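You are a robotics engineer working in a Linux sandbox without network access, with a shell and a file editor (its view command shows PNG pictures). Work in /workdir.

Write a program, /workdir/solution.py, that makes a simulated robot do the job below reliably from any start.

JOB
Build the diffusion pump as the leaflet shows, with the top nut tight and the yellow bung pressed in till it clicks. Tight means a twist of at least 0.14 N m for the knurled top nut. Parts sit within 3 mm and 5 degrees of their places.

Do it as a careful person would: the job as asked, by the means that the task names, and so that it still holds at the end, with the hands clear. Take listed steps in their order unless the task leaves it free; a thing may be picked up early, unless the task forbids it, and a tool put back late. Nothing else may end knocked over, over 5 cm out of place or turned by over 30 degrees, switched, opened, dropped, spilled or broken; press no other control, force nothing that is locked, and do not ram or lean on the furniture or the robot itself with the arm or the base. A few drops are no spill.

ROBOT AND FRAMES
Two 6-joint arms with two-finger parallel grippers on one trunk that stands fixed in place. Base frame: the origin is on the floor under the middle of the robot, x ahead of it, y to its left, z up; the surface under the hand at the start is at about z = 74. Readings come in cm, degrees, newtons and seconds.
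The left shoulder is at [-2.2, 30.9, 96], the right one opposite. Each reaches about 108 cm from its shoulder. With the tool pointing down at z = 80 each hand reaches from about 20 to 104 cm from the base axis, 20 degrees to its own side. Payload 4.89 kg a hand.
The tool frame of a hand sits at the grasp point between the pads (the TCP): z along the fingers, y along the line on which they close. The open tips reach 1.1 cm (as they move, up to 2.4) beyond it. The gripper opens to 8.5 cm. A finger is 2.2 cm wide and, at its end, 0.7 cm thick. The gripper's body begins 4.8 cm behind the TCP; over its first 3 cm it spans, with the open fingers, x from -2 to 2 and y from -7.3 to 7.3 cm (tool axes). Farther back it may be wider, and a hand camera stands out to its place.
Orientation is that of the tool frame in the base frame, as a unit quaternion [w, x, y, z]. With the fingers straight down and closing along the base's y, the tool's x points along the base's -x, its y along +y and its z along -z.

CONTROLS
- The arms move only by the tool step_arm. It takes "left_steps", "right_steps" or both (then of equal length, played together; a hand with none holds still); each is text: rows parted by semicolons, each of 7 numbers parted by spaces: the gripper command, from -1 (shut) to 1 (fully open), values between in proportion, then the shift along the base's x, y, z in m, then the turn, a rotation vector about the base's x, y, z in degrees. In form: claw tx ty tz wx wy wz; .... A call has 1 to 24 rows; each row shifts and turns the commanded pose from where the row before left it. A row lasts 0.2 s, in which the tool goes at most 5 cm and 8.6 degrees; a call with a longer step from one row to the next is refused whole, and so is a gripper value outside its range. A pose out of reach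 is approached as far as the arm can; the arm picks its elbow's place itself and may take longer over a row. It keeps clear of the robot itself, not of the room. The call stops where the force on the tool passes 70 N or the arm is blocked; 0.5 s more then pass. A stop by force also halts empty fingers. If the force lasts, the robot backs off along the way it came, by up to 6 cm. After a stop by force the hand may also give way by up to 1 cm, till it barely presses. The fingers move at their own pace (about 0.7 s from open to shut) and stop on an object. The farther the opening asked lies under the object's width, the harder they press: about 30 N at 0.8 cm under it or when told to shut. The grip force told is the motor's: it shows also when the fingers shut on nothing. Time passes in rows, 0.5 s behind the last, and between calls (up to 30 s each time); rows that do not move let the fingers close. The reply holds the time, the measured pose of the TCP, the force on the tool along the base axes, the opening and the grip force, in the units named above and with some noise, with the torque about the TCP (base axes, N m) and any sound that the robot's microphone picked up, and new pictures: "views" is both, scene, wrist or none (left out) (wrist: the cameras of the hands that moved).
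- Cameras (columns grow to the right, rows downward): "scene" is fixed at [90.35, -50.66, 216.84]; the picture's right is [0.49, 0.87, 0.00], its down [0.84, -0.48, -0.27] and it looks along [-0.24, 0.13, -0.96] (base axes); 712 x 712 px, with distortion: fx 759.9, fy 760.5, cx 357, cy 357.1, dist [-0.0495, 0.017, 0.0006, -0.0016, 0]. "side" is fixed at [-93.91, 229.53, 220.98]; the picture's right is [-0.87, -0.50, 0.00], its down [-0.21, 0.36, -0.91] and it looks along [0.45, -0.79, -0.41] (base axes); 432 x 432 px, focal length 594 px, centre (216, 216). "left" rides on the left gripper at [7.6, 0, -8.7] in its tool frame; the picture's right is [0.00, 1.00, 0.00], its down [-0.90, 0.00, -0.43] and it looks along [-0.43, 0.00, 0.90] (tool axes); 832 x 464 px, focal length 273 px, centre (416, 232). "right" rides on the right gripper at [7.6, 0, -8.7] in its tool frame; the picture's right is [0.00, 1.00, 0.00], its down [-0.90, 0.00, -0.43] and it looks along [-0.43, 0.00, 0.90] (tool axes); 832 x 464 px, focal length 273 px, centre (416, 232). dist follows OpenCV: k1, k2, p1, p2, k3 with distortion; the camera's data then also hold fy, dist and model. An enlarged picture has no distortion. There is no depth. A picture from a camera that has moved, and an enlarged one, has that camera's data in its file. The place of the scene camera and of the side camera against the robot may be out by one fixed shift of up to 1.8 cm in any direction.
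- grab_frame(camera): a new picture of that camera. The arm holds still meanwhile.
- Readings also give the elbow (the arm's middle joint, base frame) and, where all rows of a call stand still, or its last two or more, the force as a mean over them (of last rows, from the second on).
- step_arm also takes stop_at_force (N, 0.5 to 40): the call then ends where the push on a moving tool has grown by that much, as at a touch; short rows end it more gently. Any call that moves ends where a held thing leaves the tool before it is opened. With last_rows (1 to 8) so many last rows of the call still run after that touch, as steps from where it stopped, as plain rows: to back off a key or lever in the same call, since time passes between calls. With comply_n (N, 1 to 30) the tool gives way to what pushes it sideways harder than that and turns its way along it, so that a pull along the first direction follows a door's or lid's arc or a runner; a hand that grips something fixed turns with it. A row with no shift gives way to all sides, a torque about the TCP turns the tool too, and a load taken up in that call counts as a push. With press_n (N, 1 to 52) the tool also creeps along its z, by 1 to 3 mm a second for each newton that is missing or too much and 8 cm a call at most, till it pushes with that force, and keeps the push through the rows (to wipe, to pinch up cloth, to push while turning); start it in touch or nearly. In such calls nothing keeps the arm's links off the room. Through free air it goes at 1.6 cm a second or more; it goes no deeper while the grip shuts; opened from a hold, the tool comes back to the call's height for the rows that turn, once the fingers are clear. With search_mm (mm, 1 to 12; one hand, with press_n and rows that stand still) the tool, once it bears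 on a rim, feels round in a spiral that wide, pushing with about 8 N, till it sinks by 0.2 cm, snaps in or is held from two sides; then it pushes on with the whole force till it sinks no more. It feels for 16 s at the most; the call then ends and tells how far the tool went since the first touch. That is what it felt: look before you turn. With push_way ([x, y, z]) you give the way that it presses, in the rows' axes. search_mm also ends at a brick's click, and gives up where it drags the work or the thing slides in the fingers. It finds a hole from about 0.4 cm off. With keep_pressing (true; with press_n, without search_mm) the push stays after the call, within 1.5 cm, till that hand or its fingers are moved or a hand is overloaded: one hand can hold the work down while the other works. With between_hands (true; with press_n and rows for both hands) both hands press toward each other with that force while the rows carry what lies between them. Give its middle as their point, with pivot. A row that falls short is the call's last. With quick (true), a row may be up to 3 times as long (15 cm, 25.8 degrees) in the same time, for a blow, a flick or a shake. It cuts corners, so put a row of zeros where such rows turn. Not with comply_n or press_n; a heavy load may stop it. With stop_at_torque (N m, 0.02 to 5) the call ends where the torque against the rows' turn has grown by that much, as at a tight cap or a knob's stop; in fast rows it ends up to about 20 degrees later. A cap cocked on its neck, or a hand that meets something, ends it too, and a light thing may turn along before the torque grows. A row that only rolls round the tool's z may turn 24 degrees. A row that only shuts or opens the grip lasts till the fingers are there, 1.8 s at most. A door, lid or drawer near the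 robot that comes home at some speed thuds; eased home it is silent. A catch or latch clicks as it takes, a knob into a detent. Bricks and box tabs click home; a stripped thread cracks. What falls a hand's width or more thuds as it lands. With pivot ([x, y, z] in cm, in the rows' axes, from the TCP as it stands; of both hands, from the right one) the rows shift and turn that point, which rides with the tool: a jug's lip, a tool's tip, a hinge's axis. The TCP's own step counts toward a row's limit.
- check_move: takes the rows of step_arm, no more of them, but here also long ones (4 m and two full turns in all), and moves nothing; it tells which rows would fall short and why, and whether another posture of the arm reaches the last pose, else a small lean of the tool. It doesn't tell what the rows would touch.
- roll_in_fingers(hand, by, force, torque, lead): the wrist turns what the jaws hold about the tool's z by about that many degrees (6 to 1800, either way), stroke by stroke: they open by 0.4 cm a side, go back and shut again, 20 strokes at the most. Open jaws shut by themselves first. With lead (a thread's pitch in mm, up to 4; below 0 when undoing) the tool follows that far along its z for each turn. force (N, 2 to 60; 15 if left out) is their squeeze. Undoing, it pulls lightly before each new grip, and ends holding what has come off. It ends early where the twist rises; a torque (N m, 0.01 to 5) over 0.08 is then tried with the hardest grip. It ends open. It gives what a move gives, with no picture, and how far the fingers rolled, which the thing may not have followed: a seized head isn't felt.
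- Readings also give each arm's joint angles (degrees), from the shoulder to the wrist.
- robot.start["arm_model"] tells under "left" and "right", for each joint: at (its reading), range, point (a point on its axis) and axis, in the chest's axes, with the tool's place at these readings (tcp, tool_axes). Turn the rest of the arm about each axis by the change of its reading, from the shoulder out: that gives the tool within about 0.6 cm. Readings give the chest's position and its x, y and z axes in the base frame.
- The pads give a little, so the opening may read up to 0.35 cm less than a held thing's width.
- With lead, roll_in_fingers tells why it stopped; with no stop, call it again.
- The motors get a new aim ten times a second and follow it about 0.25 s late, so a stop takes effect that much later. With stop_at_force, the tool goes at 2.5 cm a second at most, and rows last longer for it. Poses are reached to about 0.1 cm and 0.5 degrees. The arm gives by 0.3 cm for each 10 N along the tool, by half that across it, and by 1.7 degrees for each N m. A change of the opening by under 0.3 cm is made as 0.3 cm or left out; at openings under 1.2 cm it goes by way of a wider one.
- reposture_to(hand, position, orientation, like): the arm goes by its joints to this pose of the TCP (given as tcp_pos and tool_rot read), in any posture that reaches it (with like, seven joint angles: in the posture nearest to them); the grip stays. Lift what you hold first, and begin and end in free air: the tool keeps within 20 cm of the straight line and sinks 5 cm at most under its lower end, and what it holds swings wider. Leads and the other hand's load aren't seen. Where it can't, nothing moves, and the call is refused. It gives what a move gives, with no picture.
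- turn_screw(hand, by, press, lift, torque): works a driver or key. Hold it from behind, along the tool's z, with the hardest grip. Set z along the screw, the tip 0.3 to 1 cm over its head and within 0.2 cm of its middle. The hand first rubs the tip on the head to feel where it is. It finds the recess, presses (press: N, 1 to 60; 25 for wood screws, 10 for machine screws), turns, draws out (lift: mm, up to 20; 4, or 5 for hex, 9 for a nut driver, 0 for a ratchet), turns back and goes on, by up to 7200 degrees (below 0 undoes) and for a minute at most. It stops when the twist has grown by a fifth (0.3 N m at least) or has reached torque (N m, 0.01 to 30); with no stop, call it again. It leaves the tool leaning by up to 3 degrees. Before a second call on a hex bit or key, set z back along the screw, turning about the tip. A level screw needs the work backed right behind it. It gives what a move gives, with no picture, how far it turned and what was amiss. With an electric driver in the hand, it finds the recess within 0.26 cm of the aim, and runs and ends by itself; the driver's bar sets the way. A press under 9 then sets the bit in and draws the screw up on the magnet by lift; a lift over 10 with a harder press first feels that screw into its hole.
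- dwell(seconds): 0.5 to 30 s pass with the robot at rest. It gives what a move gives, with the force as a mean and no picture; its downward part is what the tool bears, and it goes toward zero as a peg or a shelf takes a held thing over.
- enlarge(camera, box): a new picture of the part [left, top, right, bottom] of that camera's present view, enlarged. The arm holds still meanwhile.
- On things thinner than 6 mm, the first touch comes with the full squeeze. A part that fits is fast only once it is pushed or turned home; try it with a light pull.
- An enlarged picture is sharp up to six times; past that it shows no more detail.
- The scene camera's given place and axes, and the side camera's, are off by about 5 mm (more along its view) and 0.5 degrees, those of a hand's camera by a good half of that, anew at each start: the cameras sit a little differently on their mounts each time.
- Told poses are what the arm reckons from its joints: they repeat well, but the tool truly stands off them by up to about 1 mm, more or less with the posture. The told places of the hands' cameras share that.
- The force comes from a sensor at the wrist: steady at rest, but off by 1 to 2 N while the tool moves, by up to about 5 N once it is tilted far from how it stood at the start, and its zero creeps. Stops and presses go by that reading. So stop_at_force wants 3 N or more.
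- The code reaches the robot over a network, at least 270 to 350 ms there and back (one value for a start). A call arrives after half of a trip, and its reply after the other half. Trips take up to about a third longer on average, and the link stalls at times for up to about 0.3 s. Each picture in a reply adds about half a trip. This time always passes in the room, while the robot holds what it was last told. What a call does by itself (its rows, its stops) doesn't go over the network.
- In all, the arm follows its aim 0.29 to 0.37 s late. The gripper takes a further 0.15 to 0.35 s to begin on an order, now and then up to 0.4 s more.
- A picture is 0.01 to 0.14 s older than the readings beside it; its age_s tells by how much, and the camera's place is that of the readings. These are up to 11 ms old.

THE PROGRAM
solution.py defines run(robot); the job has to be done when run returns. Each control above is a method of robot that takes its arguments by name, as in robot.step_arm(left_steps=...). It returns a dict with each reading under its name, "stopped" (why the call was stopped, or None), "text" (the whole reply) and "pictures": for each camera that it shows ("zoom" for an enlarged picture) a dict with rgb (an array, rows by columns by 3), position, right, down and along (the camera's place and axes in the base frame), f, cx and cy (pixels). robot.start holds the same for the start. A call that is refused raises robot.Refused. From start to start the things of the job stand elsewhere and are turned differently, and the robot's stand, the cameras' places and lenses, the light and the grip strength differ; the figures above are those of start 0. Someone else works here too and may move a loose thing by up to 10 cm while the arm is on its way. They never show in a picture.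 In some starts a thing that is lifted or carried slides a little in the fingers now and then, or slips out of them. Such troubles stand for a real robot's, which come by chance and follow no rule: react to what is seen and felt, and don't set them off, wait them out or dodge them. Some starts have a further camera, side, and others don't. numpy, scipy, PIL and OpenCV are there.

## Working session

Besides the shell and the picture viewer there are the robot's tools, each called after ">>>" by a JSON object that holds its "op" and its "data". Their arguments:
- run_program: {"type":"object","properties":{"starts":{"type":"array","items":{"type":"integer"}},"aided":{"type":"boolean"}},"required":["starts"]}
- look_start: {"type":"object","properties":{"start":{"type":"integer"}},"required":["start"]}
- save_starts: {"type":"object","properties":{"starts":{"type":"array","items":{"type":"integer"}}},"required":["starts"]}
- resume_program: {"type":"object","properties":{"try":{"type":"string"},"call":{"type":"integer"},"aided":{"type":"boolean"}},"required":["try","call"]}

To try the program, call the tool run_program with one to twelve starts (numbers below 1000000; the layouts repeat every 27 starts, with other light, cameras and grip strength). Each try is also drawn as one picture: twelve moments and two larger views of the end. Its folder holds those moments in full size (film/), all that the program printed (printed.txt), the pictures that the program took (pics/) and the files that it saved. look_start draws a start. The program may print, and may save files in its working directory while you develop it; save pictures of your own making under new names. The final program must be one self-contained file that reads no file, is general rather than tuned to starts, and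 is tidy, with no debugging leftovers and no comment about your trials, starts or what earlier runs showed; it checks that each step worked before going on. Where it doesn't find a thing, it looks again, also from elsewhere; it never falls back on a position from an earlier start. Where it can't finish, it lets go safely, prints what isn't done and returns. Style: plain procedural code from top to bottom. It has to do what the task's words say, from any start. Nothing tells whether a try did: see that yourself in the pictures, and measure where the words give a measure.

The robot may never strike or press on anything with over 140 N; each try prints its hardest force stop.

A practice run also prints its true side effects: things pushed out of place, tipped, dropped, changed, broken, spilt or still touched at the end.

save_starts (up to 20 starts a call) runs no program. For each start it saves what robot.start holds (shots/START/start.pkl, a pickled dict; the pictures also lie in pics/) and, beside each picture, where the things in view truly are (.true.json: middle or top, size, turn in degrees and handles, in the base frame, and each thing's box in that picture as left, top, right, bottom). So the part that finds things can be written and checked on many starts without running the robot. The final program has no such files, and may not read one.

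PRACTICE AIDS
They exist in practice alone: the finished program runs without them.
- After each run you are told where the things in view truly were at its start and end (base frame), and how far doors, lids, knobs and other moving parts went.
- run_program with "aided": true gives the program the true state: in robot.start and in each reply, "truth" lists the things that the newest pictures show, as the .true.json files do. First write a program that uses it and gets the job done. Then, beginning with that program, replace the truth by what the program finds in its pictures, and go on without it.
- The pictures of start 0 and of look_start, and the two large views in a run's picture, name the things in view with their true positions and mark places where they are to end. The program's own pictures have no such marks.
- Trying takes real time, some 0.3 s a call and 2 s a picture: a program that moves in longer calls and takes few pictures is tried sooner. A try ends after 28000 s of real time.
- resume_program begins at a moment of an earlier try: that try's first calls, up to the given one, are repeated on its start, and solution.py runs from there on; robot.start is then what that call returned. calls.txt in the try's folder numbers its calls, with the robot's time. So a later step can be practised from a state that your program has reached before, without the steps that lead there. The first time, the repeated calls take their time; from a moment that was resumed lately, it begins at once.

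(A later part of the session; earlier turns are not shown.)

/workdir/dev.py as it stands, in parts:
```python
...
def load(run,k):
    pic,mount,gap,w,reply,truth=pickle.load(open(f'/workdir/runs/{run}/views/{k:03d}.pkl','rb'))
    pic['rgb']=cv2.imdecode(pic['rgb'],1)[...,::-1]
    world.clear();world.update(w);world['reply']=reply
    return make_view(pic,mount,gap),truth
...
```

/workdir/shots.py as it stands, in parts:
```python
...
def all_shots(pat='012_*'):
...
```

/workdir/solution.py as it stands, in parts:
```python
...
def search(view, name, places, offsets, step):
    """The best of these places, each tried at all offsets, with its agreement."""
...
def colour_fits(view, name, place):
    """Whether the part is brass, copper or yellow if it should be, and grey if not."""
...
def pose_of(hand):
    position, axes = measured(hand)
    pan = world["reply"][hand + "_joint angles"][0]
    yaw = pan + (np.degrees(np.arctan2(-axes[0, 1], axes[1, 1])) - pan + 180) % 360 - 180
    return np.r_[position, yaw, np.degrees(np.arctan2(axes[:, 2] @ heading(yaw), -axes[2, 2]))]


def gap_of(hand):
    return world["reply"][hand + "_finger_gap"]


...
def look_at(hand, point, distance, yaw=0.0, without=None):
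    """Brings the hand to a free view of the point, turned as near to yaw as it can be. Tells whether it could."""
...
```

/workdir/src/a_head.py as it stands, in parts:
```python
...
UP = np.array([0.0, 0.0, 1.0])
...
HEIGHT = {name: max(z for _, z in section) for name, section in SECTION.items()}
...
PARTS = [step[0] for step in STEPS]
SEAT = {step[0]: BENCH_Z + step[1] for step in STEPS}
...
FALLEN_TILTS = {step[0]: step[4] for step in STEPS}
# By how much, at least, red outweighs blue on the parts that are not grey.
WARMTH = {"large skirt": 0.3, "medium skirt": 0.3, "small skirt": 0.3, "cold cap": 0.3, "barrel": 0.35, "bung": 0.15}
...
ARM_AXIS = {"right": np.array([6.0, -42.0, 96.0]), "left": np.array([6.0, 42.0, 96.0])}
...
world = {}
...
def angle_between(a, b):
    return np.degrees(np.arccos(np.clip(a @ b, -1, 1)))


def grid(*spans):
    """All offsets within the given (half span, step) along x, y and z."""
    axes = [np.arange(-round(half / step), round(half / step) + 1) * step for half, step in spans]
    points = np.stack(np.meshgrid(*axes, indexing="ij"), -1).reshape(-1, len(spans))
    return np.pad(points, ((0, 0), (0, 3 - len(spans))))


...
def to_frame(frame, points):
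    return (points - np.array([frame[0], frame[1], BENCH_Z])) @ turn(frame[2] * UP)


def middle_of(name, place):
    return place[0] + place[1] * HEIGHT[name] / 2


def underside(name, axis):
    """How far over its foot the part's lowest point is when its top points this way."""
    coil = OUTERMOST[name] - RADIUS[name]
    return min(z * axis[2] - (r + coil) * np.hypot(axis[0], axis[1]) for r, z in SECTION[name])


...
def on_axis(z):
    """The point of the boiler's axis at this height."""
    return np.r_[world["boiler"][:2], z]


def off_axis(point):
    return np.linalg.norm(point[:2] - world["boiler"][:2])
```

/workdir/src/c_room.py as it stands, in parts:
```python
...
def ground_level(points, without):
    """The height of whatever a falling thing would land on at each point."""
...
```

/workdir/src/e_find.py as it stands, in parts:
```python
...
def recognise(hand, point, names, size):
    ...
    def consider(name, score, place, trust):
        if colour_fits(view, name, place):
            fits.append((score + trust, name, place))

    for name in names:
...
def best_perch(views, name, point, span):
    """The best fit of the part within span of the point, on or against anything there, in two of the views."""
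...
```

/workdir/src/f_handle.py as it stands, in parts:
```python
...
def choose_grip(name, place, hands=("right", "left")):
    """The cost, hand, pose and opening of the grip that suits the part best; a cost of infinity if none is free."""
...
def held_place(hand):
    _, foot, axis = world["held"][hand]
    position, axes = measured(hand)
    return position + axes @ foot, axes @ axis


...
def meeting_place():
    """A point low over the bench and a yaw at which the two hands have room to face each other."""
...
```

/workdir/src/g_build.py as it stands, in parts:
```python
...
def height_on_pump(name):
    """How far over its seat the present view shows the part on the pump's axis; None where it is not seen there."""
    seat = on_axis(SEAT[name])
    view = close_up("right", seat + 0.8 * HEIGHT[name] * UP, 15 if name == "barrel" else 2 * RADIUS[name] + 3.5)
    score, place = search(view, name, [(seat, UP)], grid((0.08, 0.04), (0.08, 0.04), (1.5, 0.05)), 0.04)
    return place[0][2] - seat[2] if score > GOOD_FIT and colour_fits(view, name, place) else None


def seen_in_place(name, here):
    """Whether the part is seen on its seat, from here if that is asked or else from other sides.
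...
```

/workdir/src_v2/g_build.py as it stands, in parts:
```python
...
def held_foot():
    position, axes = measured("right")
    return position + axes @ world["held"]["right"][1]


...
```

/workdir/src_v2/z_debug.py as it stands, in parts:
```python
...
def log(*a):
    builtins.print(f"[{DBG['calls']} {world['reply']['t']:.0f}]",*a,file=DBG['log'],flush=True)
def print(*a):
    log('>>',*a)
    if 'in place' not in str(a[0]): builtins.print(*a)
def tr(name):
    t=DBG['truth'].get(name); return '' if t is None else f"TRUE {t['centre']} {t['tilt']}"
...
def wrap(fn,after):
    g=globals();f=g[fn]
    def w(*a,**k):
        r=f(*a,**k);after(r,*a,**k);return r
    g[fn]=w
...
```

```bash
cd /workdir; cat src/f_handle.py src/g_build.py src/z_debug.py
```

```text
# ---------------------------------------------------------------- picking up and setting down

def grip_poses(hand, name, place, leans):
    """The poses at which the hand can grip a part at this place, and the way its top then points in the tool frame."""
    foot, axis = place
    poses = poses_toward(hand, foot, leans, np.degrees(np.arctan2(axis[1], axis[0])) if abs(axis[2]) < 0.998 else 0.0)
    crosswise = abs(heading(poses[:, 3] + 90) @ axis)
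    poses = poses[(abs(axis[2]) > 0.9) | (crosswise < 0.02) | (crosswise > 0.97) & (name != "barrel")]
    axes = tool_axes(poses)
    along, top = axes[..., 2], axis @ axes
    tips = foot + np.where(abs(top[:, 1:2]) > 0.7, HEIGHT[name] / 2, TIP_LEVEL[name] + 0.7) * axis + 0.7 * along
    overhang = TIP_LEVEL[name] - 0.25 + 1.1 * abs(top[:, 0]) - (tips - foot) @ axis
    tips += (np.maximum(overhang, 0) * (top[:, 2] < -0.5))[:, None] * axis
    lowest = foot[2] + underside(name, axis) + (0.3 if perched(name, place) else 0.15)
    tips[:, 2] = np.maximum(tips[:, 2], lowest + 1.1 * abs(axes[:, 2, 0]))
    poses[:, :3] = tips - finger_reach(grip_width(name, top))[:, None] * along
    return poses, top


def slant_in_hand(top):
    """By how many degrees a part's top points away from the palm."""
    return np.degrees(np.arccos(np.clip(-top[..., 2], -1, 1)))


def detour(hand, top):
    """A cost for the handling that has to follow a grip before the part can go on to the pump."""
    slant, square = slant_in_hand(top), abs(top[..., 1]) < 0.08
    ways = [square & (slant < 4) & (hand == "right"), square & (slant < 50), square & (slant > 160)]
    return np.select(ways, [0, 60, 120], 200)


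def approach_room(hand, poses, gap, without):
    """The least room on the way down to each pose and up again."""
    way = [backed_off(poses, back, rise) for back in (0, 1.5, 3.5, 6, HOVER) for rise in (0, LIFT)]
    return clearance(hand, way, gap, without=without).min(0)


def touched_by_grip(name, place):
    """What the fingers may come close to: the part, and the pump if the part is on its axis."""
    return [name, "pump"] if off_axis(place[0]) < 0.4 else [name]


def choose_grip(name, place, hands=("right", "left")):
    """The cost, hand, pose and opening of the grip that suits the part best; a cost of infinity if none is free."""
    without = touched_by_grip(name, place)
    best = (np.inf, None, None, None)
    for hand, leans, least in (("right", (0,), 0), ("right", (15, 30, 45, -15, -30, -45), 60), ("left", (0, 15, 30, 45, -15, -30, -45), 150)):
        if hand not in hands or best[0] < least:
            continue
        poses, top = grip_poses(hand, name, place, leans)
        widths = grip_width(name, top)
        blind = ~in_sight(backed_off(poses, HOVER), middle_of(name, place), without)
        costs = detour(hand, top) + 90 * (hand == "left") + 150 * blind + abs(poses[:, 4]) / 2 + abs(poses[:, 3]) / 10
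        for width in np.unique(widths):
            for slack, narrow in ((2.4, 0), (1.3, 13), (0.7, 60)):
                chosen, gap = np.flatnonzero(widths == width), min(width + slack, OPEN)
                room = approach_room(hand, poses[chosen], gap, without)
                cost = costs[chosen] + narrow + 50 * np.maximum(1.3 - room, 0) + np.select([room < -0.1, room < 0.15], [np.inf, 200], 0)
                if cost.min() < best[0]:
                    best = (cost.min(), hand, poses[chosen[cost.argmin()]], gap)
    return best


def hover_over(name):
    """Brings a hand over the part and measures it there. Gives the hand and its pose for the grip."""
    for _ in range(4):
        planned = world["loose"][name]
        _, hand, pose, gap = choose_grip(name, planned)
        if hand is None:
            raise Trouble("no hand can get at it")
        use(hand)
        set_gap(hand, gap)
        travel(hand, backed_off(pose, HOVER))
        scan(hand)
        if name not in world["loose"] or not measure(hand, name, world["loose"][name]):
            forget(name)
            raise Trouble("it is not where it was")
        place = world["loose"][name]
        if np.linalg.norm(place[0] - planned[0]) < 1.2 and angle_between(place[1], planned[1]) < 10:
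            poses, _ = grip_poses(hand, name, place, [pose[4]])
            pose = poses[abs(poses[:, 3] - pose[3]).argmin()]
            if approach_room(hand, pose[None], gap, touched_by_grip(name, place))[0] > -0.15:
                return hand, pose
    raise Trouble("it does not keep its place")


def shut_on(hand, name, place):
    """Grips the part between the fingers, checks its width and notes how it sits."""
    position, axes = measured(hand)
    middle, top = (middle_of(name, place) - position) @ axes * [1, 0, 1], place[1] @ axes
    opening = gap_of(hand)
    set_gap(hand, 0)
    found = gap_of(hand)
    if abs(found - grip_width(name, top) + 0.05) > 0.3:
        set_gap(hand, opening)
        raise Trouble(f"the fingers shut to {found:.1f} cm, which is not its width")
    top = unit(top * np.select([abs(top[1]) < 0.08, abs(top[1]) > 0.7], [np.array([1, 0, 1]), np.array([0, 1, 0])], 1))
    world["held"][hand] = name, middle - top * HEIGHT[name] / 2, top


def take(name):
    """Grips the part where it lies. Gives the hand that holds it."""
    hand, pose = hover_over(name)
    place = world["loose"][name]
    glide(hand, backed_off(pose, HOVER))
    try:
        touched = feel_to(hand, backed_off(pose, 0.8), 5) or feel_to(hand, pose, 5, 0.2)
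        if touched and np.linalg.norm(pose_of(hand)[:3] - pose[:3]) > 0.25:
            raise Trouble("the fingers met something on the way down")
        shut_on(hand, name, place)
    except Trouble:
        glide(hand, backed_off(pose, HOVER), 0.5)
        forget(name)
        use("right")
        hunt(name, np.r_[middle_of(name, place)[:2], BENCH_Z], 4.0)
        raise
    forget(name)
    return hand


def lift(hand):
    pose = pose_of(hand)
    glide(hand, backed_off(pose, 0, LIFT), 0.4)
    glide(hand, backed_off(pose, HOVER, LIFT), 0.6)


def held_place(hand):
    _, foot, axis = world["held"][hand]
    position, axes = measured(hand)
    return position + axes @ foot, axes @ axis


def measure_held(hand):
    """Finds how the part sits in the fingers now. Tells whether it could be made out."""
    name, _, top = world["held"][hand]
    position, axes = measured(hand)
    place = held_place(hand)
    if name == "barrel":
        view = close_up(hand, place[0] + 9.5 * place[1], 15)
    else:
        view = close_up(hand, middle_of(name, place), 2 * RADIUS[name] + 3)
    shifts, nod = np.pad(axes.T, ((0, 0), (0, 3))), np.r_[0, 0, 0, 3 * axes[:, 1]]
    _, steady = search(view, name, [place], grid((0.4, 0.04), (0.2, 0.04)) @ axes.T, 0.05)
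    steady_score, steady = refine([view], name, steady, shifts[:2])
    pivot = position + axes[:, 2] * (finger_reach(grip_width(name, top)) - 0.7)
    tilts = [turn(angle * axes[:, 1]) for angle in np.arange(-36, 37, 3 if name == "barrel" else 6)]
    _, slid = search(view, name, [(pivot + tilt @ (place[0] - pivot), tilt @ place[1]) for tilt in tilts],
                     grid((1.5, 0.1), (0.15 if world["mount"][hand].any() else 0.6, 0.15), (1.6, 0.16)) @ axes.T, 0.1)
    score, slid = max((refine([view], name, start, np.vstack([shifts, nod]), (8, 5, 3, 2)) for start in (steady, slid)),
                      key=lambda fit: fit[0])
    moved = abs((slid[0] - steady[0]) @ axes[:, 2]) > 0.22 or angle_between(slid[1], steady[1]) > (0.7 if name == "barrel" else 2.5)
    if not (score > steady_score + 0.12 or moved and score > steady_score):
        score, slid = steady_score, steady
    if score > 0.3:
        world["held"][hand] = name, (slid[0] - position) @ axes, slid[1] @ axes
    return score > 0.3


def lean_for(hand, tilt):
    """The hand's lean at which the held part is tilted so far from upright."""
    top = world["held"][hand][2]
    return 0.0 if abs(top[1]) > 0.7 else (np.degrees(np.arctan2(-top[0], -top[2])) - tilt + 180) % 360 - 180


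def carrying(hand, point, yaw=None, tilt=0.0):
    """The poses, or the one at this yaw, at which the held part has this tilt and would rest on the point."""
    name, foot, top = world["held"][hand]
    lean = lean_for(hand, tilt)
    poses = poses_toward(hand, point, [lean]) if yaw is None else np.r_[point, yaw, lean]
    axis = tool_axes([0, 0, 0, 0, lean]) @ top
    poses[..., :3] -= tool_axes(poses) @ (foot + top * HEIGHT[name] / 2) + (underside(name, axis) - axis[2] * HEIGHT[name] / 2) * UP
    return poses


def free_spot(hand, tilt):
    """A spot and a yaw at which the hand can leave the part where the right hand has an easy grip on it."""
    name, _, top = world["held"][hand]
    spots = to_base(world["bench"], grid((15, 3), (36, 3)) + [30, BENCH_SIZE[1] / 2, 0])
    spots = spots[free_space(spots + 0.5 * UP) > OUTERMOST[name] + 4 + HEIGHT[name] / 2 * (tilt != 0)]
    ways = np.linalg.norm(spots - pose_of(hand)[:3], axis=1) + 1.5 * np.linalg.norm(spots - on_axis(BENCH_Z), axis=1)
    for spot in spots[np.argsort(ways)]:
        poses = carrying(hand, spot, None, tilt)[::4]
        poses = poses[approach_room(hand, poses, OPEN, ()) > 1.5]
        for pose in sorted(poses, key=lambda pose: abs(pose[3] - pose_of(hand)[3])):
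            axis = tool_axes(pose) @ top
            regrips, tops = grip_poses("right", name, resting(name, spot, axis), (0,) if abs(axis[2]) > 0.5 else (-45, 45))
            easy = detour("right", tops) <= (0 if axis[2] > 0.999 else 120)
            if not easy.any() or (approach_room("right", regrips[easy], OPEN, ()) > 1.5).sum() >= min(4, easy.sum() / 4):
                return spot, pose[3]
    raise Trouble("there is no free spot to put it on")


def set_down(hand):
    """Puts the held part on a free spot of the bench, upright if the hand can lean that far, and lets go."""
    name = world["held"][hand][0]
    tilt = next(tilt for tilt in (0, 180, 90, -90) if abs(lean_for(hand, tilt)) < 52)
    spot, yaw = free_spot(hand, tilt)
    use(hand)
    travel(hand, backed_off(carrying(hand, spot, yaw, tilt), HOVER, LIFT))
    measure_held(hand)
    if abs(lean_for(hand, tilt)) > 55:
        raise Trouble("it has turned in the fingers")
    glide(hand, carrying(hand, spot + 2 * LIFT * UP, yaw, tilt), 0.6)
    if not feel_to(hand, carrying(hand, spot + 1.0 * UP, yaw, tilt), 4):
        feel_to(hand, carrying(hand, spot - 1.0 * UP, yaw, tilt), 4, 0.12)
    axis = held_place(hand)[1]
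    set_gap(hand, gap_of(hand) + 2.4)
    world["loose"][name] = resting(name, spot, UP if axis[2] > 0.9 else axis)
    glide(hand, backed_off(pose_of(hand), HOVER), 0.6)


def meeting_place():
    """A point low over the bench and a yaw at which the two hands have room to face each other."""
    for z in (18, 22, 26, 30):
        spots = to_base(world["bench"], grid((9, 3), (12, 3)) + [21, 80, z])
        poses = np.array([[*spot, yaw, 90] for spot in spots for yaw in (40, 50, 60)])
        rooms = []
        for hand in OTHER:
            way = np.array([backed_off(poses * [1, 1, 1, 1, ARM_SIDE[hand]], back) for back in (0, 8, 16, 22)])
            rooms += [clearance(hand, way[:3], OPEN, floor=1.5).min(0), free_space(way[..., :3]).min(0) - 9]
        if np.min(rooms, 0).max() > 2:
            pose = poses[np.min(rooms, 0).argmax()]
            return pose[:3], pose[3]
    raise Trouble("there is no room for the hands to meet")


def hand_over(giver):
    """Passes a part that is held by its foot to the other hand, which takes it by its top. Gives that hand."""
    taker, name = OTHER[giver], world["held"][giver][0]
    point, yaw = meeting_place()
    use(giver)
    travel(giver, carrying(giver, point, yaw, 90 * ARM_SIDE[giver]))
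    measure_held(giver)
    if slant_in_hand(world["held"][giver][2]) < 155:
        raise Trouble("it has turned in the fingers")
    glide(giver, carrying(giver, point, yaw, 90 * ARM_SIDE[giver]), 0.5)
    foot, axis = held_place(giver)
    grip = np.r_[foot + axis * (TIP_LEVEL[name] + finger_reach(WIDTH[name])), yaw, 90 * ARM_SIDE[taker]]
    ready, crossed = backed_off(grip, 11), tool_axes(grip) @ turn(90 * UP)
    set_gap(taker, WIDTH[name] + 2.4)
    travel(taker, ready)
    try:
        steer(taker, ready[:3], crossed, 14)
        check_hold(giver)
        if steer(taker, backed_off(grip, 3)[:3], crossed, 16, stop_at_force=5) or steer(taker, grip[:3], crossed, 12, stop_at_force=5):
            raise Trouble("the hands met something")
        shut_on(taker, name, (foot, axis))
        set_gap(giver, gap_of(giver) + 2.4)
    finally:
        for axes in (crossed, tool_axes(ready)):
            if steer(taker, ready[:3], axes, 14):
                steer(taker, ready[:3], axes, 14)
    check_hold(taker)
    glide(giver, backed_off(pose_of(giver), 6))
    return taker


def move_aside(name):
    hand = take(name)
    lift(hand)
    set_down(hand)


# ---------------------------------------------------------------- building

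def entry_height(name):
    """The height at which the part's foot first meets the pump."""
    return max([BENCH_Z + ROD_TOP] + [SEAT[built] + HEIGHT[built] for built in world["built"]])


def lowest_foot(name):
    """How low the hand takes the part's foot: to its seat, its thread or its catch, unless the palm would meet the rod."""
    if name == "top nut":
        return BENCH_Z + ROD_TOP - 0.5
    if name == "bung":
        return entry_height(name) - 0.1
    palm_limit = BENCH_Z + ROD_TOP - 4.3 - carrying("right", on_axis(0), 0)[2]
    return max(SEAT[name], palm_limit)


def choose_yaw(name):
    """The yaw at which the hand has room to lower the part on to the pump, as near to straight ahead as may be."""
    poses = np.stack([carrying("right", on_axis(z)) for z in np.linspace(lowest_foot(name), entry_height(name) + 3, 6)])
    room = clearance("right", poses, min(WIDTH[name] + 1.4, OPEN), without=["pump"]).min(0)
    if room.max() < 0.3:
        raise Trouble("there is no room for the hand over the pump")
    return poses[0, (abs(poses[0, :, 3]) / 10 + 50 * np.maximum(1.5 - room, 0)).argmin(), 3]


def descend(name, shift, yaw):
    """Feels its way down the pump's axis, slowly where the part enters and where it seats. Tells whether it got there."""
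    entry, lowest = entry_height(name), lowest_foot(name)
    threaded = entry - 0.7 - SKIRT_HOLLOW * ("skirt" in name)
    for z, step, force in ((threaded, 0.13, 10), (lowest + 0.6, 0.4, 10), (lowest - 0.3, 0.13, 6)):
        z = max(z, lowest - 0.3)
        if z < held_place("right")[0][2] - 0.05 and feel_to("right", carrying("right", on_axis(z) + shift, yaw), force, step):
            break
    return held_place("right")[0][2] < lowest + (0.2 if name == "top nut" else 0.35)


def lower_on(name):
    """Lowers the held part over the rod until it is as low as the hand can take it."""
    entry = entry_height(name)
    yaw = choose_yaw(name)
    use("right")
    travel("right", carrying("right", on_axis(entry + 3), yaw))
    for ahead, aside in ((0, 0), (0, 0), (0.15, 0), (-0.15, 0), (0, 0.13), (0, -0.13), (0.28, 0), (-0.28, 0)):
        if not measure_held("right"):
            raise Trouble("it can't be made out in the fingers")
        _, foot, top = world["held"]["right"]
        if slant_in_hand(top) > 20 or abs(foot[0]) > 1.5 + 0.2 * HEIGHT[name]:
            raise Trouble("it has slid too far in the fingers")
        shift = ahead * heading(yaw) + aside * heading(yaw + 90)
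        glide("right", carrying("right", on_axis(entry + 0.9) + shift, yaw), 0.4)
        if descend(name, shift, yaw):
            return
        print(f"{name}: caught {held_place('right')[0][2] - lowest_foot(name):.1f} cm too high")
        glide("right", carrying("right", on_axis(entry + 3) + shift, yaw), 0.4)
    raise Trouble("it does not go on")


def tighten_nut():
    """Rolls the nut down its thread until the twist has risen to the torque."""
    height = held_place("right")[0][2] + TIP_LEVEL["top nut"] + finger_reach(WIDTH["top nut"])
    set_gap("right", WIDTH["top nut"] + 0.9)
    glide("right", np.r_[on_axis(height), pose_of("right")[3], 0], 0.3)
    for _ in range(6):
        reply = call("roll_in_fingers", hand="right", by=1800, lead=NUT_PITCH_MM, torque=NUT_TORQUE, force=20)
        if "torque asked for" in str(reply["stopped"]):
            return
    raise Trouble("it did not come tight")


def press_bung():
    """Presses the bung in until it clicks."""
    for force in (35, 45, 52):
        reply = call("step_arm", right_steps=";".join(["-1 0 0 0 0 0 0"] * 8), press_n=force, push_way=[0, 0, -1])
        if "snap" in reply["text"] or "click" in reply["text"]:
            return
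    raise Trouble("it did not click")


def finish(name):
    """Tightens or presses home what needs it, opens the fingers and lifts the hand off the pump."""
    world["last seen"][name] = on_axis(SEAT[name])
    try:
        if name == "top nut":
            tighten_nut()
        if name == "bung":
            press_bung()
    finally:
        set_gap("right", WIDTH[name] + 1.4)
        pose = pose_of("right")
        glide("right", np.r_[pose[:2], max(entry_height(name), SEAT[name] + HEIGHT[name]) + 6.5, pose[3:]], 0.6)
        set_gap("right", OPEN)


def height_on_pump(name):
    """How far over its seat the present view shows the part on the pump's axis; None where it is not seen there."""
    seat = on_axis(SEAT[name])
    view = close_up("right", seat + 0.8 * HEIGHT[name] * UP, 15 if name == "barrel" else 2 * RADIUS[name] + 3.5)
    score, place = search(view, name, [(seat, UP)], grid((0.08, 0.04), (0.08, 0.04), (1.5, 0.05)), 0.04)
    return place[0][2] - seat[2] if score > GOOD_FIT and colour_fits(view, name, place) else None


def seen_in_place(name, here):
    """Whether the part is seen on its seat, from here if that is asked or else from other sides.

    A part that sits higher up on the pump's axis is noted as loose.
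    """
    over = height_on_pump(name) if here else None
    for yaw in (0, 80, -80):
        if over is None and look_at("right", on_axis(SEAT[name] + HEIGHT[name]), 15, yaw, ["pump"]):
            over = height_on_pump(name)
    if over is not None and over > 0.3:
        world["loose"][name] = on_axis(SEAT[name] + over), UP
    return over is not None and abs(over) <= 0.3


def clear_way(name):
    """Moves the nearest other part aside that a hand can get at."""
    middle = middle_of(name, world["loose"][name])
    distance = {other: np.linalg.norm((middle_of(other, place) - middle)[:2]) - HEIGHT[other]
                for other, place in world["loose"].items() if other != name}
    for other in sorted(distance, key=distance.get):
        if distance[other] < 10 and choose_grip(other, world["loose"][other])[1]:
            return move_aside(other)
    raise Trouble("no hand can get at it")


def advance(name):
    """Takes the part one stage nearer to its place. Tells whether it was let go of on the pump."""
    for hand in OTHER:
        if world["held"][hand]:
            set_down(hand)
    if choose_grip(name, world["loose"][name])[1] is None:
        clear_way(name)
        return False
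    hand = take(name)
    if hand == "right" and name in ("top nut", "bung") and off_axis(held_place(hand)[0]) < 0.4:
        finish(name)
        return True
    lift(hand)
    if slant_in_hand(world["held"][hand][2]) > 160:
        hand = hand_over(hand)
    if detour(hand, world["held"][hand][2]) > 0:
        set_down(hand)
        return False
    lower_on(name)
    finish(name)
    return True


def fit_part(name):
    """Takes one part from the bench to its place, and looks for it anew after a mishap."""
    let_go_on_pump = False
    for _ in range(16):
        try:
            if name not in world["loose"] and not any(world["held"].values()):
                use("right")
                at_pump = off_axis(world["last seen"].get(name, ARM_AXIS["right"])) < 3
                if at_pump and seen_in_place(name, let_go_on_pump) and (let_go_on_pump or name not in ("top nut", "bung")):
                    return
                if not find(name):
                    break
            let_go_on_pump = False
            let_go_on_pump = advance(name)
        except Trouble as trouble:
            print(f"{name}: {trouble}")
    if not let_go_on_pump:
        raise Trouble(f"the {name} could not be fitted")
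    print(f"{name}: it was felt to go on and is seen nowhere else")


def withdraw():
    """Puts down whatever is held and takes both hands away from the bench."""
    for hand in OTHER:
        if world["held"][hand]:
            set_down(hand)
    for hand in OTHER:
        travel(hand, REST[hand])


def run(robot):
    world.update({"robot": robot, "reply": robot.start, "built": [], "loose": {}, "last seen": {},
                  "held": dict.fromkeys(OTHER), "claw": dict.fromkeys(OTHER, 1.0),
                  "mount": dict.fromkeys(OTHER, np.zeros(6))})
    try:
        learn_cell()
        for yaw, distance in LOOKS:
            survey(PARTS, yaw, distance)
        for name in PARTS:
            fit_part(name)
            world["built"].append(name)
            print(f"{name}: in place")
    except (Trouble, robot.Refused) as trouble:
        print(f"Stopped: {trouble}. Not done: {', '.join(name for name in PARTS if name not in world['built'])}.")
    try:
        if "bench" in world:
            withdraw()
    except (Trouble, robot.Refused) as trouble:
        print(f"The hands could not be withdrawn: {trouble}.")


# ---- debug layer
import pickle, time, os, builtins
np.set_printoptions(precision=2, suppress=True, linewidth=200)
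NM={'splash plate':'splash plate','large chimney':'large chimney','large jet skirt':'large skirt','medium chimney':'medium chimney','medium jet skirt':'medium skirt','small chimney':'small chimney','small jet skirt':'small skirt','copper cold cap':'cold cap','pump barrel':'barrel','knurled top nut':'top nut','inlet bung':'bung'}
DBG={'truth':{},'n':0,'log':open('log.txt','w'),'calls':0}
def log(*a):
    builtins.print(f"[{DBG['calls']} {world['reply']['t']:.0f}]",*a,file=DBG['log'],flush=True)
def print(*a):
    log('>>',*a)
    if 'in place' not in str(a[0]): builtins.print(*a)
def tr(name):
    t=DBG['truth'].get(name); return '' if t is None else f"TRUE {t['centre']} {t['tilt']}"
class Spy:
    def __init__(s,r): s.r=r;s.start=r.start;s.Refused=r.Refused
    def __getattr__(s,k):
        def f(**kw):
            r=getattr(s.r,k)(**kw);DBG['calls']+=1
            for t in r.get('truth',[]) or []:
                n=NM.get(t['name'],t['name']);o=DBG['truth'].get(n)
                held=[h[0] for h in world['held'].values() if h]
                if o and n not in held and n!=DBG.get('part') and np.linalg.norm(np.subtract(o['centre'],t['centre']))>.3 and n not in world['built']: log('   truth moved',n,o['centre'],t['centre'],t['tilt'])
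                DBG['truth'][n]=t
            heard=[l for l in r['text'].split('\n') if l.startswith('heard')]
            if r.get('stopped') or heard: log('   ',k,str(r.get('stopped')).replace('the force on the tool changed by as much as was asked','FORCE').split('; the commanded')[0],heard,r.get('right_tcp_pos'),r.get('right_ft_force'),r.get('right_torque'),r.get('right_finger_gap'))
            return r
        return f
_make_view=make_view
def make_view(picture,mount,gap):
    v=_make_view(picture,mount,gap);DBG['n']+=1;v['id']=DBG['n'];DBG['view']=v
    os.makedirs('views',exist_ok=True)
    pic={k:(cv2.imencode('.jpg',x[...,::-1],[1,96])[1] if k=='rgb' else x) for k,x in picture.items()}
    pickle.dump((pic,mount,gap,{k:x for k,x in world.items() if k not in('robot','solids','reply')},{k:x for k,x in world['reply'].items() if k not in('pictures','text','arm_model')},dict(DBG['truth'])),open(f"views/{DBG['n']:03d}.pkl",'wb'))
    return v
def wrap(fn,after):
    g=globals();f=g[fn]
    def w(*a,**k):
        r=f(*a,**k);after(r,*a,**k);return r
    g[fn]=w
SC=[]
wrap('refine',lambda r,v,n,*a,**k:SC.append((round(float(r[0]),2),n)))
def sc(top=3):
    s=sorted(SC,reverse=True)[:top] if top else list(SC);SC.clear();return f"v{DBG['n']} "+' '.join(f'{n}:{x}' for x,n in s)
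wrap('fit_borders',lambda r,*a:log('borders',r[0],round(r[1],2)))
wrap('fit_mount',lambda r,*a:log('mount',r[0],r[1][-1],np.array(r[2]),sc()))
wrap('measure_boiler',lambda r,*a:log('boiler',world['boiler']))
wrap('recognise',lambda r,h,p,*a:log('  recognise',h,p,r,sc(),*((world['loose'][r][0],tr(r)) if r else ())))
wrap('choose_grip',lambda r,n:log('grip',n,r))
wrap('look_at',lambda r,*a:log('look',pose_of(a[0]),r))
def _held(r,h):
    n,f,a=world['held'][h];p,A=measured(h)
    log('  held',n,f-[0,0,TIP_LEVEL[n]+finger_reach(WIDTH[n])],'tilt',round(float(np.degrees(np.arctan2(-a[0],-a[2]))),1),sc(0),'mid',p+A@(f+a*HEIGHT[n]/2),tr(n),'gap',gap_of(h))
wrap('measure_held',_held)
wrap('lower_on',lambda r,n:log('  lowered',n,held_foot(),round(lowest_foot(n),2),world['reply']['right_ft_force']))
LAST={}
wrap('search',lambda r,*a:LAST.update(s=round(float(r[0]),2)))
wrap('height_on_pump',lambda r,n:log('  seat',n,r if r is None else round(r,2),LAST['s'],sc(),tr(n)))
wrap('set_down',lambda r,h:log('  set down',pose_of(h)))
_fit=fit_part
def fit_part(n):
    DBG['part']=n;return _fit(n)
_run=run
def run(robot):
    t=time.time();_run(Spy(robot));builtins.print('built',len(world['built']),'t',world['reply']['t'],'views',DBG['n'],'real',round(time.time()-t))
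```

```bash
cd /workdir; sed -n 18,56p src/e_find.py; cat ev.py dev.py shots.py t15.py; cat harness/drop.py
```

```text
    picture = world["robot"].enlarge(camera=hand, box=box)["pictures"]["zoom"]
    return make_view(picture, world["mount"][hand], gap_of(hand))


def fit_borders(views, borders, frame, span):
    """The frame in which the borders (start, end, bright side) run between dark and bright, and their contrast."""
    lines = [np.linspace(start, end, int(np.linalg.norm(np.subtract(end, start)) / 1.5)) for start, end, _ in borders]
    points = np.concatenate(lines)
    sides = np.concatenate([np.tile(border[2], (len(line), 1)) for border, line in zip(borders, lines)])
    for step, angle, width in ((1.6, 4.0, 1.5), (0.5, 1.0, 0.7), (0.15, 0.3, 0.35)):
        frames = frame + grid((span, step), (span, step), (3 * angle, angle))
        total, count = np.zeros(len(frames)), np.zeros(len(frames))
        for view in views:
            light = np.where(view["open"] > 0, np.log(view["rgb"].mean(2) + 10), np.nan)
            for chunk in np.array_split(np.arange(len(frames)), 1 + len(frames) // 2000):
                bright, dark = (lookup(light, project(view, to_base(frames[chunk, None], points + way * sides)), np.nan)
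                                for way in (width, -width))
                total[chunk] += np.nansum(np.clip(bright - dark, -0.8, 0.8), 1)
                count[chunk] += np.isfinite(bright - dark).sum(1)
        frame, span = frames[total.argmax()], 1.3 * step
    return frame, total.max() / max(count[total.argmax()], 0.4 * len(points))


def fit_bench(views, frame, span):
    depth, width = 0.6 * BENCH_SIZE[0], BENCH_SIZE[1]
    borders = [((0, 0, 0), (0, width, 0), (-1, 0, 0)), ((0, 0, 0), (depth, 0, 0), (0, -1, 0)),
               ((0, width, 0), (depth, width, 0), (0, 1, 0))]
    return fit_borders(views, borders, frame, span)


def fit_leaflet(views, frame, span):
    half, rise = LEAFLET_WIDTH / 2, 9.0
    borders = [((0, -half, 0.3), (0, half, 0.3), unit(np.array([LEAFLET_SLOPE, 0, 1])))]
    borders += [((0, y, 0.3), (LEAFLET_SLOPE * rise, y, rise), (0, -np.sign(y), 0)) for y in (-half, half)]
    return fit_borders(views, borders, frame, span)


MAP_SCALE, MAP_LEVEL = 4, 1.2

import sys,glob,re
for d in sorted(glob.glob(f'/workdir/runs/{sys.argv[1]}_start*'),key=lambda d:int(d.split('start')[-1])):
    L=open(d+'/log.txt').read().split('\n');print('==',d.split('/')[-1],L[-2][:12],'false zooms',sum(' None v' in l for l in L))
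    lo={}
    for l in L:
        m=re.search(r'recognise \w+ \[.*?\] (.+?) v\d+ .+?:([\d.]+)(?: .+?:([\d.]+))?',l)
        if m and m[1]!='None': lo['rec']=min(lo.get('rec',9),float(m[2]));lo['margin']=min(lo.get('margin',9),round(float(m[2])-float(m[3] or 0),2))
        m=re.search(r'seat .+? (-?[\d.]+|None) ([\d.]+) v',l)
        if m: lo['seat']=min(lo.get('seat',9),float(m[2]));lo['dz']=max(lo.get('dz',0),abs(float(m[1])) if m[1]!='None' else 9)
        m=re.search(r'held .+? \[(.*?)\] tilt (-?[\d.]+)',l)
        if m:
            v=[float(x) for x in m[1].split()]
            if max(map(abs,v))>.3 or abs(float(m[2]))>2: print(l[:210])
        if ('>>' in l and 'in place' not in l) or 'truth moved' in l or ('heard' in l and 'snap' not in l) or ('step_arm' in l and 'FORCE' not in l and 'snap' not in l): print(l[:210])
    print('  ',lo,'snap',sum('snap' in l for l in L),'torque',sum('rose to the torque' in l for l in L))
import glob,pickle,numpy as np,cv2,time
np.set_printoptions(precision=3,suppress=True,linewidth=200)
exec(''.join(open(f).read() for f in sorted(glob.glob('/workdir/src/[a-y]_*.py'))))
def draw(view,name,place,im=None,col=(255,0,255)):
    if im is None:
        im=np.clip(view['rgb'],0,255).astype(np.uint8);im[view['open']==0]//=2
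    P,_,_=outline(name,place,view['eye'])
    for u in project(view,P+place[0]): cv2.circle(im,tuple(np.round(u).astype(int)),1,col,-1)
    return im
def sheet(ims,cols,out='v/a.png',w=None):
    ims=[cv2.resize(i,(w,int(i.shape[0]*w/i.shape[1])),interpolation=cv2.INTER_AREA) if w else i for i in ims]
    while len(ims)%cols:ims.append(ims[0]*0)
    cv2.imwrite('/workdir/'+out,np.vstack([np.hstack(ims[i:i+cols]) for i in range(0,len(ims),cols)])[...,::-1])
NM={'splash plate':'splash plate','large chimney':'large chimney','large jet skirt':'large skirt','medium chimney':'medium chimney','medium jet skirt':'medium skirt','small chimney':'small chimney','small jet skirt':'small skirt','copper cold cap':'cold cap','pump barrel':'barrel','knurled top nut':'top nut','inlet bung':'bung'}
def load(run,k):
    pic,mount,gap,w,reply,truth=pickle.load(open(f'/workdir/runs/{run}/views/{k:03d}.pkl','rb'))
    pic['rgb']=cv2.imdecode(pic['rgb'],1)[...,::-1]
    world.clear();world.update(w);world['reply']=reply
    return make_view(pic,mount,gap),truth
def rgb(v): return np.clip(v['rgb'],0,255).astype(np.uint8)
from dev import *
import re
def all_shots(pat='012_*'):
    out=[]
    for f in sorted(glob.glob(f'runs/{pat}/log.txt')):
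        run=f.split('/')[1];cur=None
        for l in open(f):
            if 'DROP' in l: cur=dict(run=run,ids=[],line=l);out.append(cur)
            if 'wide' in l: cur['wide']=int(l.split()[-1])
            m=re.search(r'SHOT (.*) (\d+)',l)
            if m: cur['name']=m.group(1);cur['ids'].append(int(m.group(2)))
    return [o for o in out if o['ids']]
if __name__=='__main__':
    S=all_shots();ims=[]
    for i,s in enumerate(S):
        for k in s['ids'][1:3]:
            v,t=load(s['run'],k);im=np.ascontiguousarray(rgb(v)[:,184:-184]);cv2.putText(im,f"{i} {s['name']} {t[s['name']]['tilt']}",(5,30),0,1,(0,255,0),2);ims.append(im)
    sheet(ims,8,w=250)
import dev
from shots import *
from multiprocessing import Pool
S=all_shots()
def job(a):
    i,k=a;s=S[i];name=s['name'];v,t=load(s['run'],k);c=np.array(t[name]['centre']);world['loose'].pop(name,None)
    dev.close_up=lambda *a:v;SC=[];_cf=colour_fits
    _r=refine
    def rf(vs,n,*a,**k):
        r=_r(vs,n,*a,**k);SC.append((round(float(r[0]),2),n,int(round(angle_between(r[1][1],UP))),bool(_cf(vs[0],n,r[1]))));return r
    dev.refine=rf
    p=c+np.r_[np.random.default_rng(k).uniform(-.7,.7,2),0];t0=time.time()
    r=recognise('right',p,[name] if name=='barrel' else small_parts(),9);dev.refine=_r
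    o=f"{i} v{k} {name} {t[name]['tilt']} -> {'ok' if r==name else r} "
    if r: pl=world['loose'][r];o+=f"d {np.linalg.norm(middle_of(r,pl)-c):.2f} tilt {angle_between(pl[1],UP):.0f} yaw {np.degrees(np.arctan2(pl[1][1],pl[1][0])):.0f}"
    SC.sort(reverse=True)
    return o+f" {[x[:3] if x[3] else x for x in SC[:2]]} {time.time()-t0:.1f}s".replace("'","")
with Pool(8) as P:
    for o in P.map(job,[(i,k) for i,s in enumerate(S) for k in (s['ids'][0],s['ids'][-1])]): print(o)


# ---- harness: drop parts and photograph them
def run(robot):
    spy=Spy(robot)
    hands = ("left", "right")
    world.update({"robot": spy, "reply": robot.start, "built": [], "loose": {}, "last seen": {},
                  "held": dict.fromkeys(hands), "claw": dict.fromkeys(hands, 1.0), "mount": dict.fromkeys(hands, np.zeros(6))})
    learn_cell(); survey(PARTS)
    rng=np.random.default_rng(int(abs(world['boiler'][0])*1000)%9973)
    k=int(rng.integers(0,4))
    try:
        for name in PARTS[:k]: fit_part(name)
    except Trouble as t: print(t)
    rest=PARTS[k:]
    for name in rest:
        try:
            DBG['part']=name
            hand=pick_up(name)
            start=pose_of(hand); goal=carrying(hand,on_axis(entry_height(name)+3),0) if angle_between(world["held"][hand][2], -UP) < 2 else start
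            corners=find_route(hand,start,goal,gap_of(hand),world['held'][hand])
            P=np.concatenate([leg(a,b)[0] for a,b in zip(corners,corners[1:])])
            d=np.linalg.norm(P[:,:2]-goal[:2],axis=1)
            want=rng.uniform(0,9) if rng.random()<.5 else rng.uniform(9,max(10,d[0]))
            i=int(np.argmax(d<=want)); i0=max(i-5,0)
            travel(hand,P[i0])
            position,axes=measured(hand);rows=[]
            for n,pose in enumerate(P[i0+2:i0+9:2]):
                spin = Rotation.from_matrix(tool_axes(pose) @ axes.T).as_rotvec(degrees=True)
                rows.append(" ".join(f"{v:.6f}" for v in (1, *(pose[:3]-position)/100, *np.clip(spin,-4,4))));position,axes=pose[:3],tool_axes(pose)
            call('step_arm',**{hand+'_steps':';'.join(rows+['1 0 0 0 0 0 0']*8)});world['claw'][hand]=1;world['held'][hand]=None
            spy.dwell(seconds=2)
            glide(hand,backed_off(pose_of(hand),0,6))
            DBG['truth'].pop(name,None);spy.grab_frame(camera='scene');spy.grab_frame(camera=hand)
            t=DBG['truth'].get(name)
            log('DROP',name,round(want,1),t and (t['centre'],t['tilt'],t['yaw'],t['foot_top_z'],to_frame(world['boiler'],np.array(t['centre']))),'built',len(world['built']))
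            if t and t['centre'][2]>70:
                c=np.array(t['centre'],float)
                if t['tilt']<3 and abs(t['foot_top_z'][0]-74)<.1:
                    world['loose'][name]=(np.r_[c[:2],BENCH_Z],UP); continue
                world['loose'][name]=(c-UP*HEIGHT[name]/2,UP)
                for yaw,dist in((0,32),(60,14),(-60,14),(0,9)):
                    if look_at('right',c,dist,yaw,name):
                        if dist==32: log('  wide',photograph('right')['id'])
                        log('  SHOT',name,close_up('right',c,17 if name=='barrel' else 9)['id'])
        except (Trouble,robot.Refused) as t:
            log('trouble',name,t)
            if world['held']['right']:
                try: set_down('right')
                except Trouble: set_gap('right',OPEN)
```

```bash
cd /workdir; python3 - <<'EOF'
import re
def sub(f,a,b):
    s=open(f).read(); assert s.count(a)==1,(f,a,s.count(a)); open(f,'w').write(s.replace(a,b))
g='src/g_build.py'
s=open(g).read()
i=s.index('def seen_in_place');j=s.index('def clear_way')
s=s[:i]+'''def seek_on_pump(name, here):
    """How far over its seat the part is seen, from here if that is asked, or else from other sides."""
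    over = height_on_pump(name) if here else None
    for yaw in (0, 80, -80):
        if over is None and look_at("right", on_axis(SEAT[name] + HEIGHT[name]), 15, yaw, ["pump"]):
            over = height_on_pump(name)
    return over


'''+s[j:]
open(g,'w').write(s)
sub(g,'''    score, place = search(view, name, [(seat, UP)], grid((0.08, 0.04), (0.08, 0.04), (1.5, 0.05)), 0.04)''','''    score, place = search(view, name, [(seat + 0.6 * UP, UP)], grid((0.08, 0.04), (0.08, 0.04), (0.85, 0.05)), 0.04)''')
sub(g,'''                at_pump = off_axis(world["last seen"].get(name, ARM_AXIS["right"])) < 3
                if at_pump and seen_in_place(name, let_go_on_pump) and (let_go_on_pump or name not in ("top nut", "bung")):
                    return
''','''                at_pump = name in world["last seen"] and off_axis(world["last seen"][name]) < 3
                over = seek_on_pump(name, let_go_on_pump) if at_pump else None
                if over is not None and over < 0.3 and (let_go_on_pump or name not in FASTENED):
                    return
                if over is not None:
                    world["loose"][name] = on_axis(SEAT[name] + over), UP
''')
sub(g,'''name in ("top nut", "bung") and off_axis''','''name in FASTENED and off_axis''')
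sub('src/a_head.py','''# By how much, at least,''','''FASTENED = ("top nut", "bung")
# By how much, at least,''')
f='src/f_handle.py'
sub(f,'def choose_grip(name, place, hands=("right", "left")):','def choose_grip(name, place):')
sub(f,'if hand not in hands or best[0] < least:','if best[0] < least:')
e='src/e_find.py'
sub(e,'''        if colour_fits(view, name, place):
            fits.append((score + trust, name, place))
''','''        floor = ground_level(middle_of(name, place), [*PARTS, "pump"])
        if colour_fits(view, name, place) and place[0][2] + underside(name, place[1]) > floor - 0.3:
            fits.append((score + trust, name, place))
''')
d='src/z_debug.py'
sub(d,"wrap('recognise',lambda r,h,p,*a:log('  recognise',h,p,r,sc(),*((world['loose'][r][0],tr(r)) if r else ())))","wrap('recognise',lambda r,h,p,*a:log('  recognise',h,p,r,sc(),*((middle_of(r,world['loose'][r]),world['loose'][r][1],tr(r)) if r else ())))")
sub(d,"wrap('choose_grip',lambda r,n:log('grip',n,r))","wrap('choose_grip',lambda r,n,p:log('grip',n,r))\nwrap('best_perch',lambda r,v,n,p,s:log('>> perch',n,p,s,[x['id'] for x in v],round(r[0],2),r[1] and (middle_of(n,r[1]),r[1][1]),tr(n),sc()))\nwrap('meeting_place',lambda r:log('>> meet',r))\nwrap('hand_over',lambda r,h:log('>> handed',r,world['held'][r]))\nwrap('shut_on',lambda r,h,n,p:log('  shut',h,n,pose_of(h),gap_of(h),world['held'][h][1:]))")
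sub(d,"held_foot()","held_place('right')[0]")
sub(d,"wrap('set_down',lambda r,h:log('  set down',pose_of(h)))","wrap('set_down',lambda r,h:log('>> set down',h,pose_of(h)))")
sub(d,"r.get('right_tcp_pos'),r.get('right_ft_force'),r.get('right_torque'),r.get('right_finger_gap'))","*[r.get(('left' if 'left_steps' in kw else 'right')+q) for q in('_tcp_pos','_ft_force','_torque','_finger_gap')])")
EOF
./mk.sh; python3 -m pyflakes solution.py 2>/dev/null | head
cat > t17.py <<'EOF'
import dev
from shots import *
S=all_shots()
for i in (0,9,11,1,3,5):
    s=S[i];name=s['name'];V=[]
    for k in s['ids']:
        v,t=load(s['run'],k);V.append(v)
    c=np.array(t[name]['centre']);world['loose'].pop(name,None)
    p=np.r_[c[:2]+[1,-1],74];t0=time.time()
    sc,pl=best_perch(V,name,p,3.0)
    print(i,name,t[name]['tilt'],c,to_frame(world['boiler'],c),len(V),round(sc,2),pl and (middle_of(name,pl)-c,angle_between(pl[1],UP)),round(time.time()-t0,1))
EOF
python3 t17.py
```

```text
1658 solution.py
0 small chimney 0 [ 62.7 -27.4  75.6] [-3.659 -3.756  1.6  ] 4 0.75 (array([ 0.005, -0.021, -0.09 ]), np.float64(0.07514290672248024)) 2.5
9 large chimney 0 [ 72.1 -28.9  79.5] [-1.943  0.528  5.5  ] 4 0.82 (array([-0.026,  0.113,  0.058]), np.float64(0.5615181372655548)) 2.7
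11 small chimney 90 [ 68.7 -26.6  75.5] [-4.243 -2.872  1.5  ] 4 0.85 (array([-0.149,  0.091,  0.111]), np.float64(89.9754318277169)) 2.3
1 medium chimney 90 [ 62.1 -19.   75.2] [-11.955  -9.489   1.2  ] 4 0.77 (array([-0.094,  0.018,  0.052]), np.float64(89.55080286244765)) 2.3
3 top nut 180 [ 63.3 -34.5  74.6] [ 3.545 -8.289  0.6  ] 4 0.72 (array([ 0.015,  0.011, -0.046]), np.float64(2.246786661288082)) 2.5
5 large skirt 180 [ 42.7 -39.5  74.7] [  8.564 -23.937   0.7  ] 4 0.81 (array([0.017, 0.027, 0.075]), np.float64(178.89073516539491)) 4.5
```

```bash
cd /workdir; ls runs | tr '\n' ' '; cat > t18.py <<'EOF'
from dev import *
import os
for run in sorted(glob.glob('runs/01[01]_start*')):
    run=run.split('/')[1]
    if not os.path.exists(f'runs/{run}/views/035.pkl'): continue
    v,t=load(run,35)
    t0=time.time()
    try: m=meeting_place()
    except Trouble as e: m=e
    print(run,world['bench'],world['boiler'],len(world['loose']),m,round(time.time()-t0,1))
EOF
python3 t18.py
```

```text
002_start0 003_start0 004_start0 005_start0 006_start0 006_start1 006_start10 006_start11 006_start2 006_start3 006_start4 006_start5 006_start6 006_start7 006_start8 006_start9 007_start2 008_start0 009_start0 010_start1 010_start10 010_start3 010_start6 010_start7 010_start8 011_start10 011_start11 011_start12 011_start13 011_start2 011_start27 011_start28 011_start30 011_start35 011_start4 011_start5 011_start9 012_start0 012_start1 012_start2 012_start3 012_start4 012_start6 012_start7 012_start8 010_start1 [ 29.65 -93.9    0.  ] [ 71.574 -30.948 -90.   ] 9 there is no room for the hands to meet 0.0
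010_start10 [ 35.05 -93.95   0.3 ] [ 76.591 -30.978 -90.   ] 9 there is no room for the hands to meet 0.0
010_start3 [ 34.55 -93.9    0.  ] [ 76.606 -30.92  -90.   ] 9 there is no room for the hands to meet 0.0
010_start6 [ 25.05 -94.2    0.3 ] [ 66.624 -30.992 -88.5  ] 10 (array([54.568, -2.044, 92.   ]), np.float64(40.0)) 0.0
010_start7 [ 35.1 -94.1   0.3] [ 76.568 -31.032 -90.   ] 8 there is no room for the hands to meet 0.0
010_start8 [ 43.   -93.75  -0.7 ] [ 86.57  -30.998 -90.   ] 8 there is no room for the hands to meet 0.0
011_start10 [ 34.9  -93.95   0.3 ] [ 76.572 -30.99  -88.5  ] 8 there is no room for the hands to meet 0.0
011_start11 [ 24.75 -93.9    0.  ] [ 66.569 -30.965 -90.   ] 10 (array([54.75, -1.9 , 92.  ]), np.float64(40.0)) 0.0
011_start12 [ 29.6 -93.9   0. ] [ 71.619 -30.932 -90.   ] 9 there is no room for the hands to meet 0.0
011_start13 [ 30.05 -98.9    0.3 ] [ 71.686 -35.916 -90.   ] 10 there is no room for the hands to meet 0.0
011_start2 [ 24.8 -94.    0.3] [ 66.618 -30.927 -90.   ] 8 there is no room for the hands to meet 0.0
011_start27 [ 24.75 -94.2    0.  ] [ 66.662 -31.164 -90.   ] 9 there is no room for the hands to meet 0.0
011_start28 [ 29.6 -93.9   0. ] [ 71.615 -30.962 -90.   ] 10 there is no room for the hands to meet 0.0
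011_start30 [ 34.95 -94.     0.3 ] [ 76.624 -31.002 -88.5  ] 8 there is no room for the hands to meet 0.0
011_start35 [ 43.4 -94.   -0.4] [ 86.679 -31.151 -90.   ] 9 there is no room for the hands to meet 0.0
011_start4 [ 30.05 -93.85   0.3 ] [ 71.565 -30.84  -90.   ] 9 there is no room for the hands to meet 0.0
011_start5 [ 30.   -98.85   0.3 ] [ 71.601 -35.942 -90.   ] 10 there is no room for the hands to meet 0.0
011_start9 [ 24.75 -94.05   0.  ] [ 66.621 -31.063 -90.   ] 8 (array([54.75, -2.05, 92.  ]), np.float64(40.0)) 0.0
```

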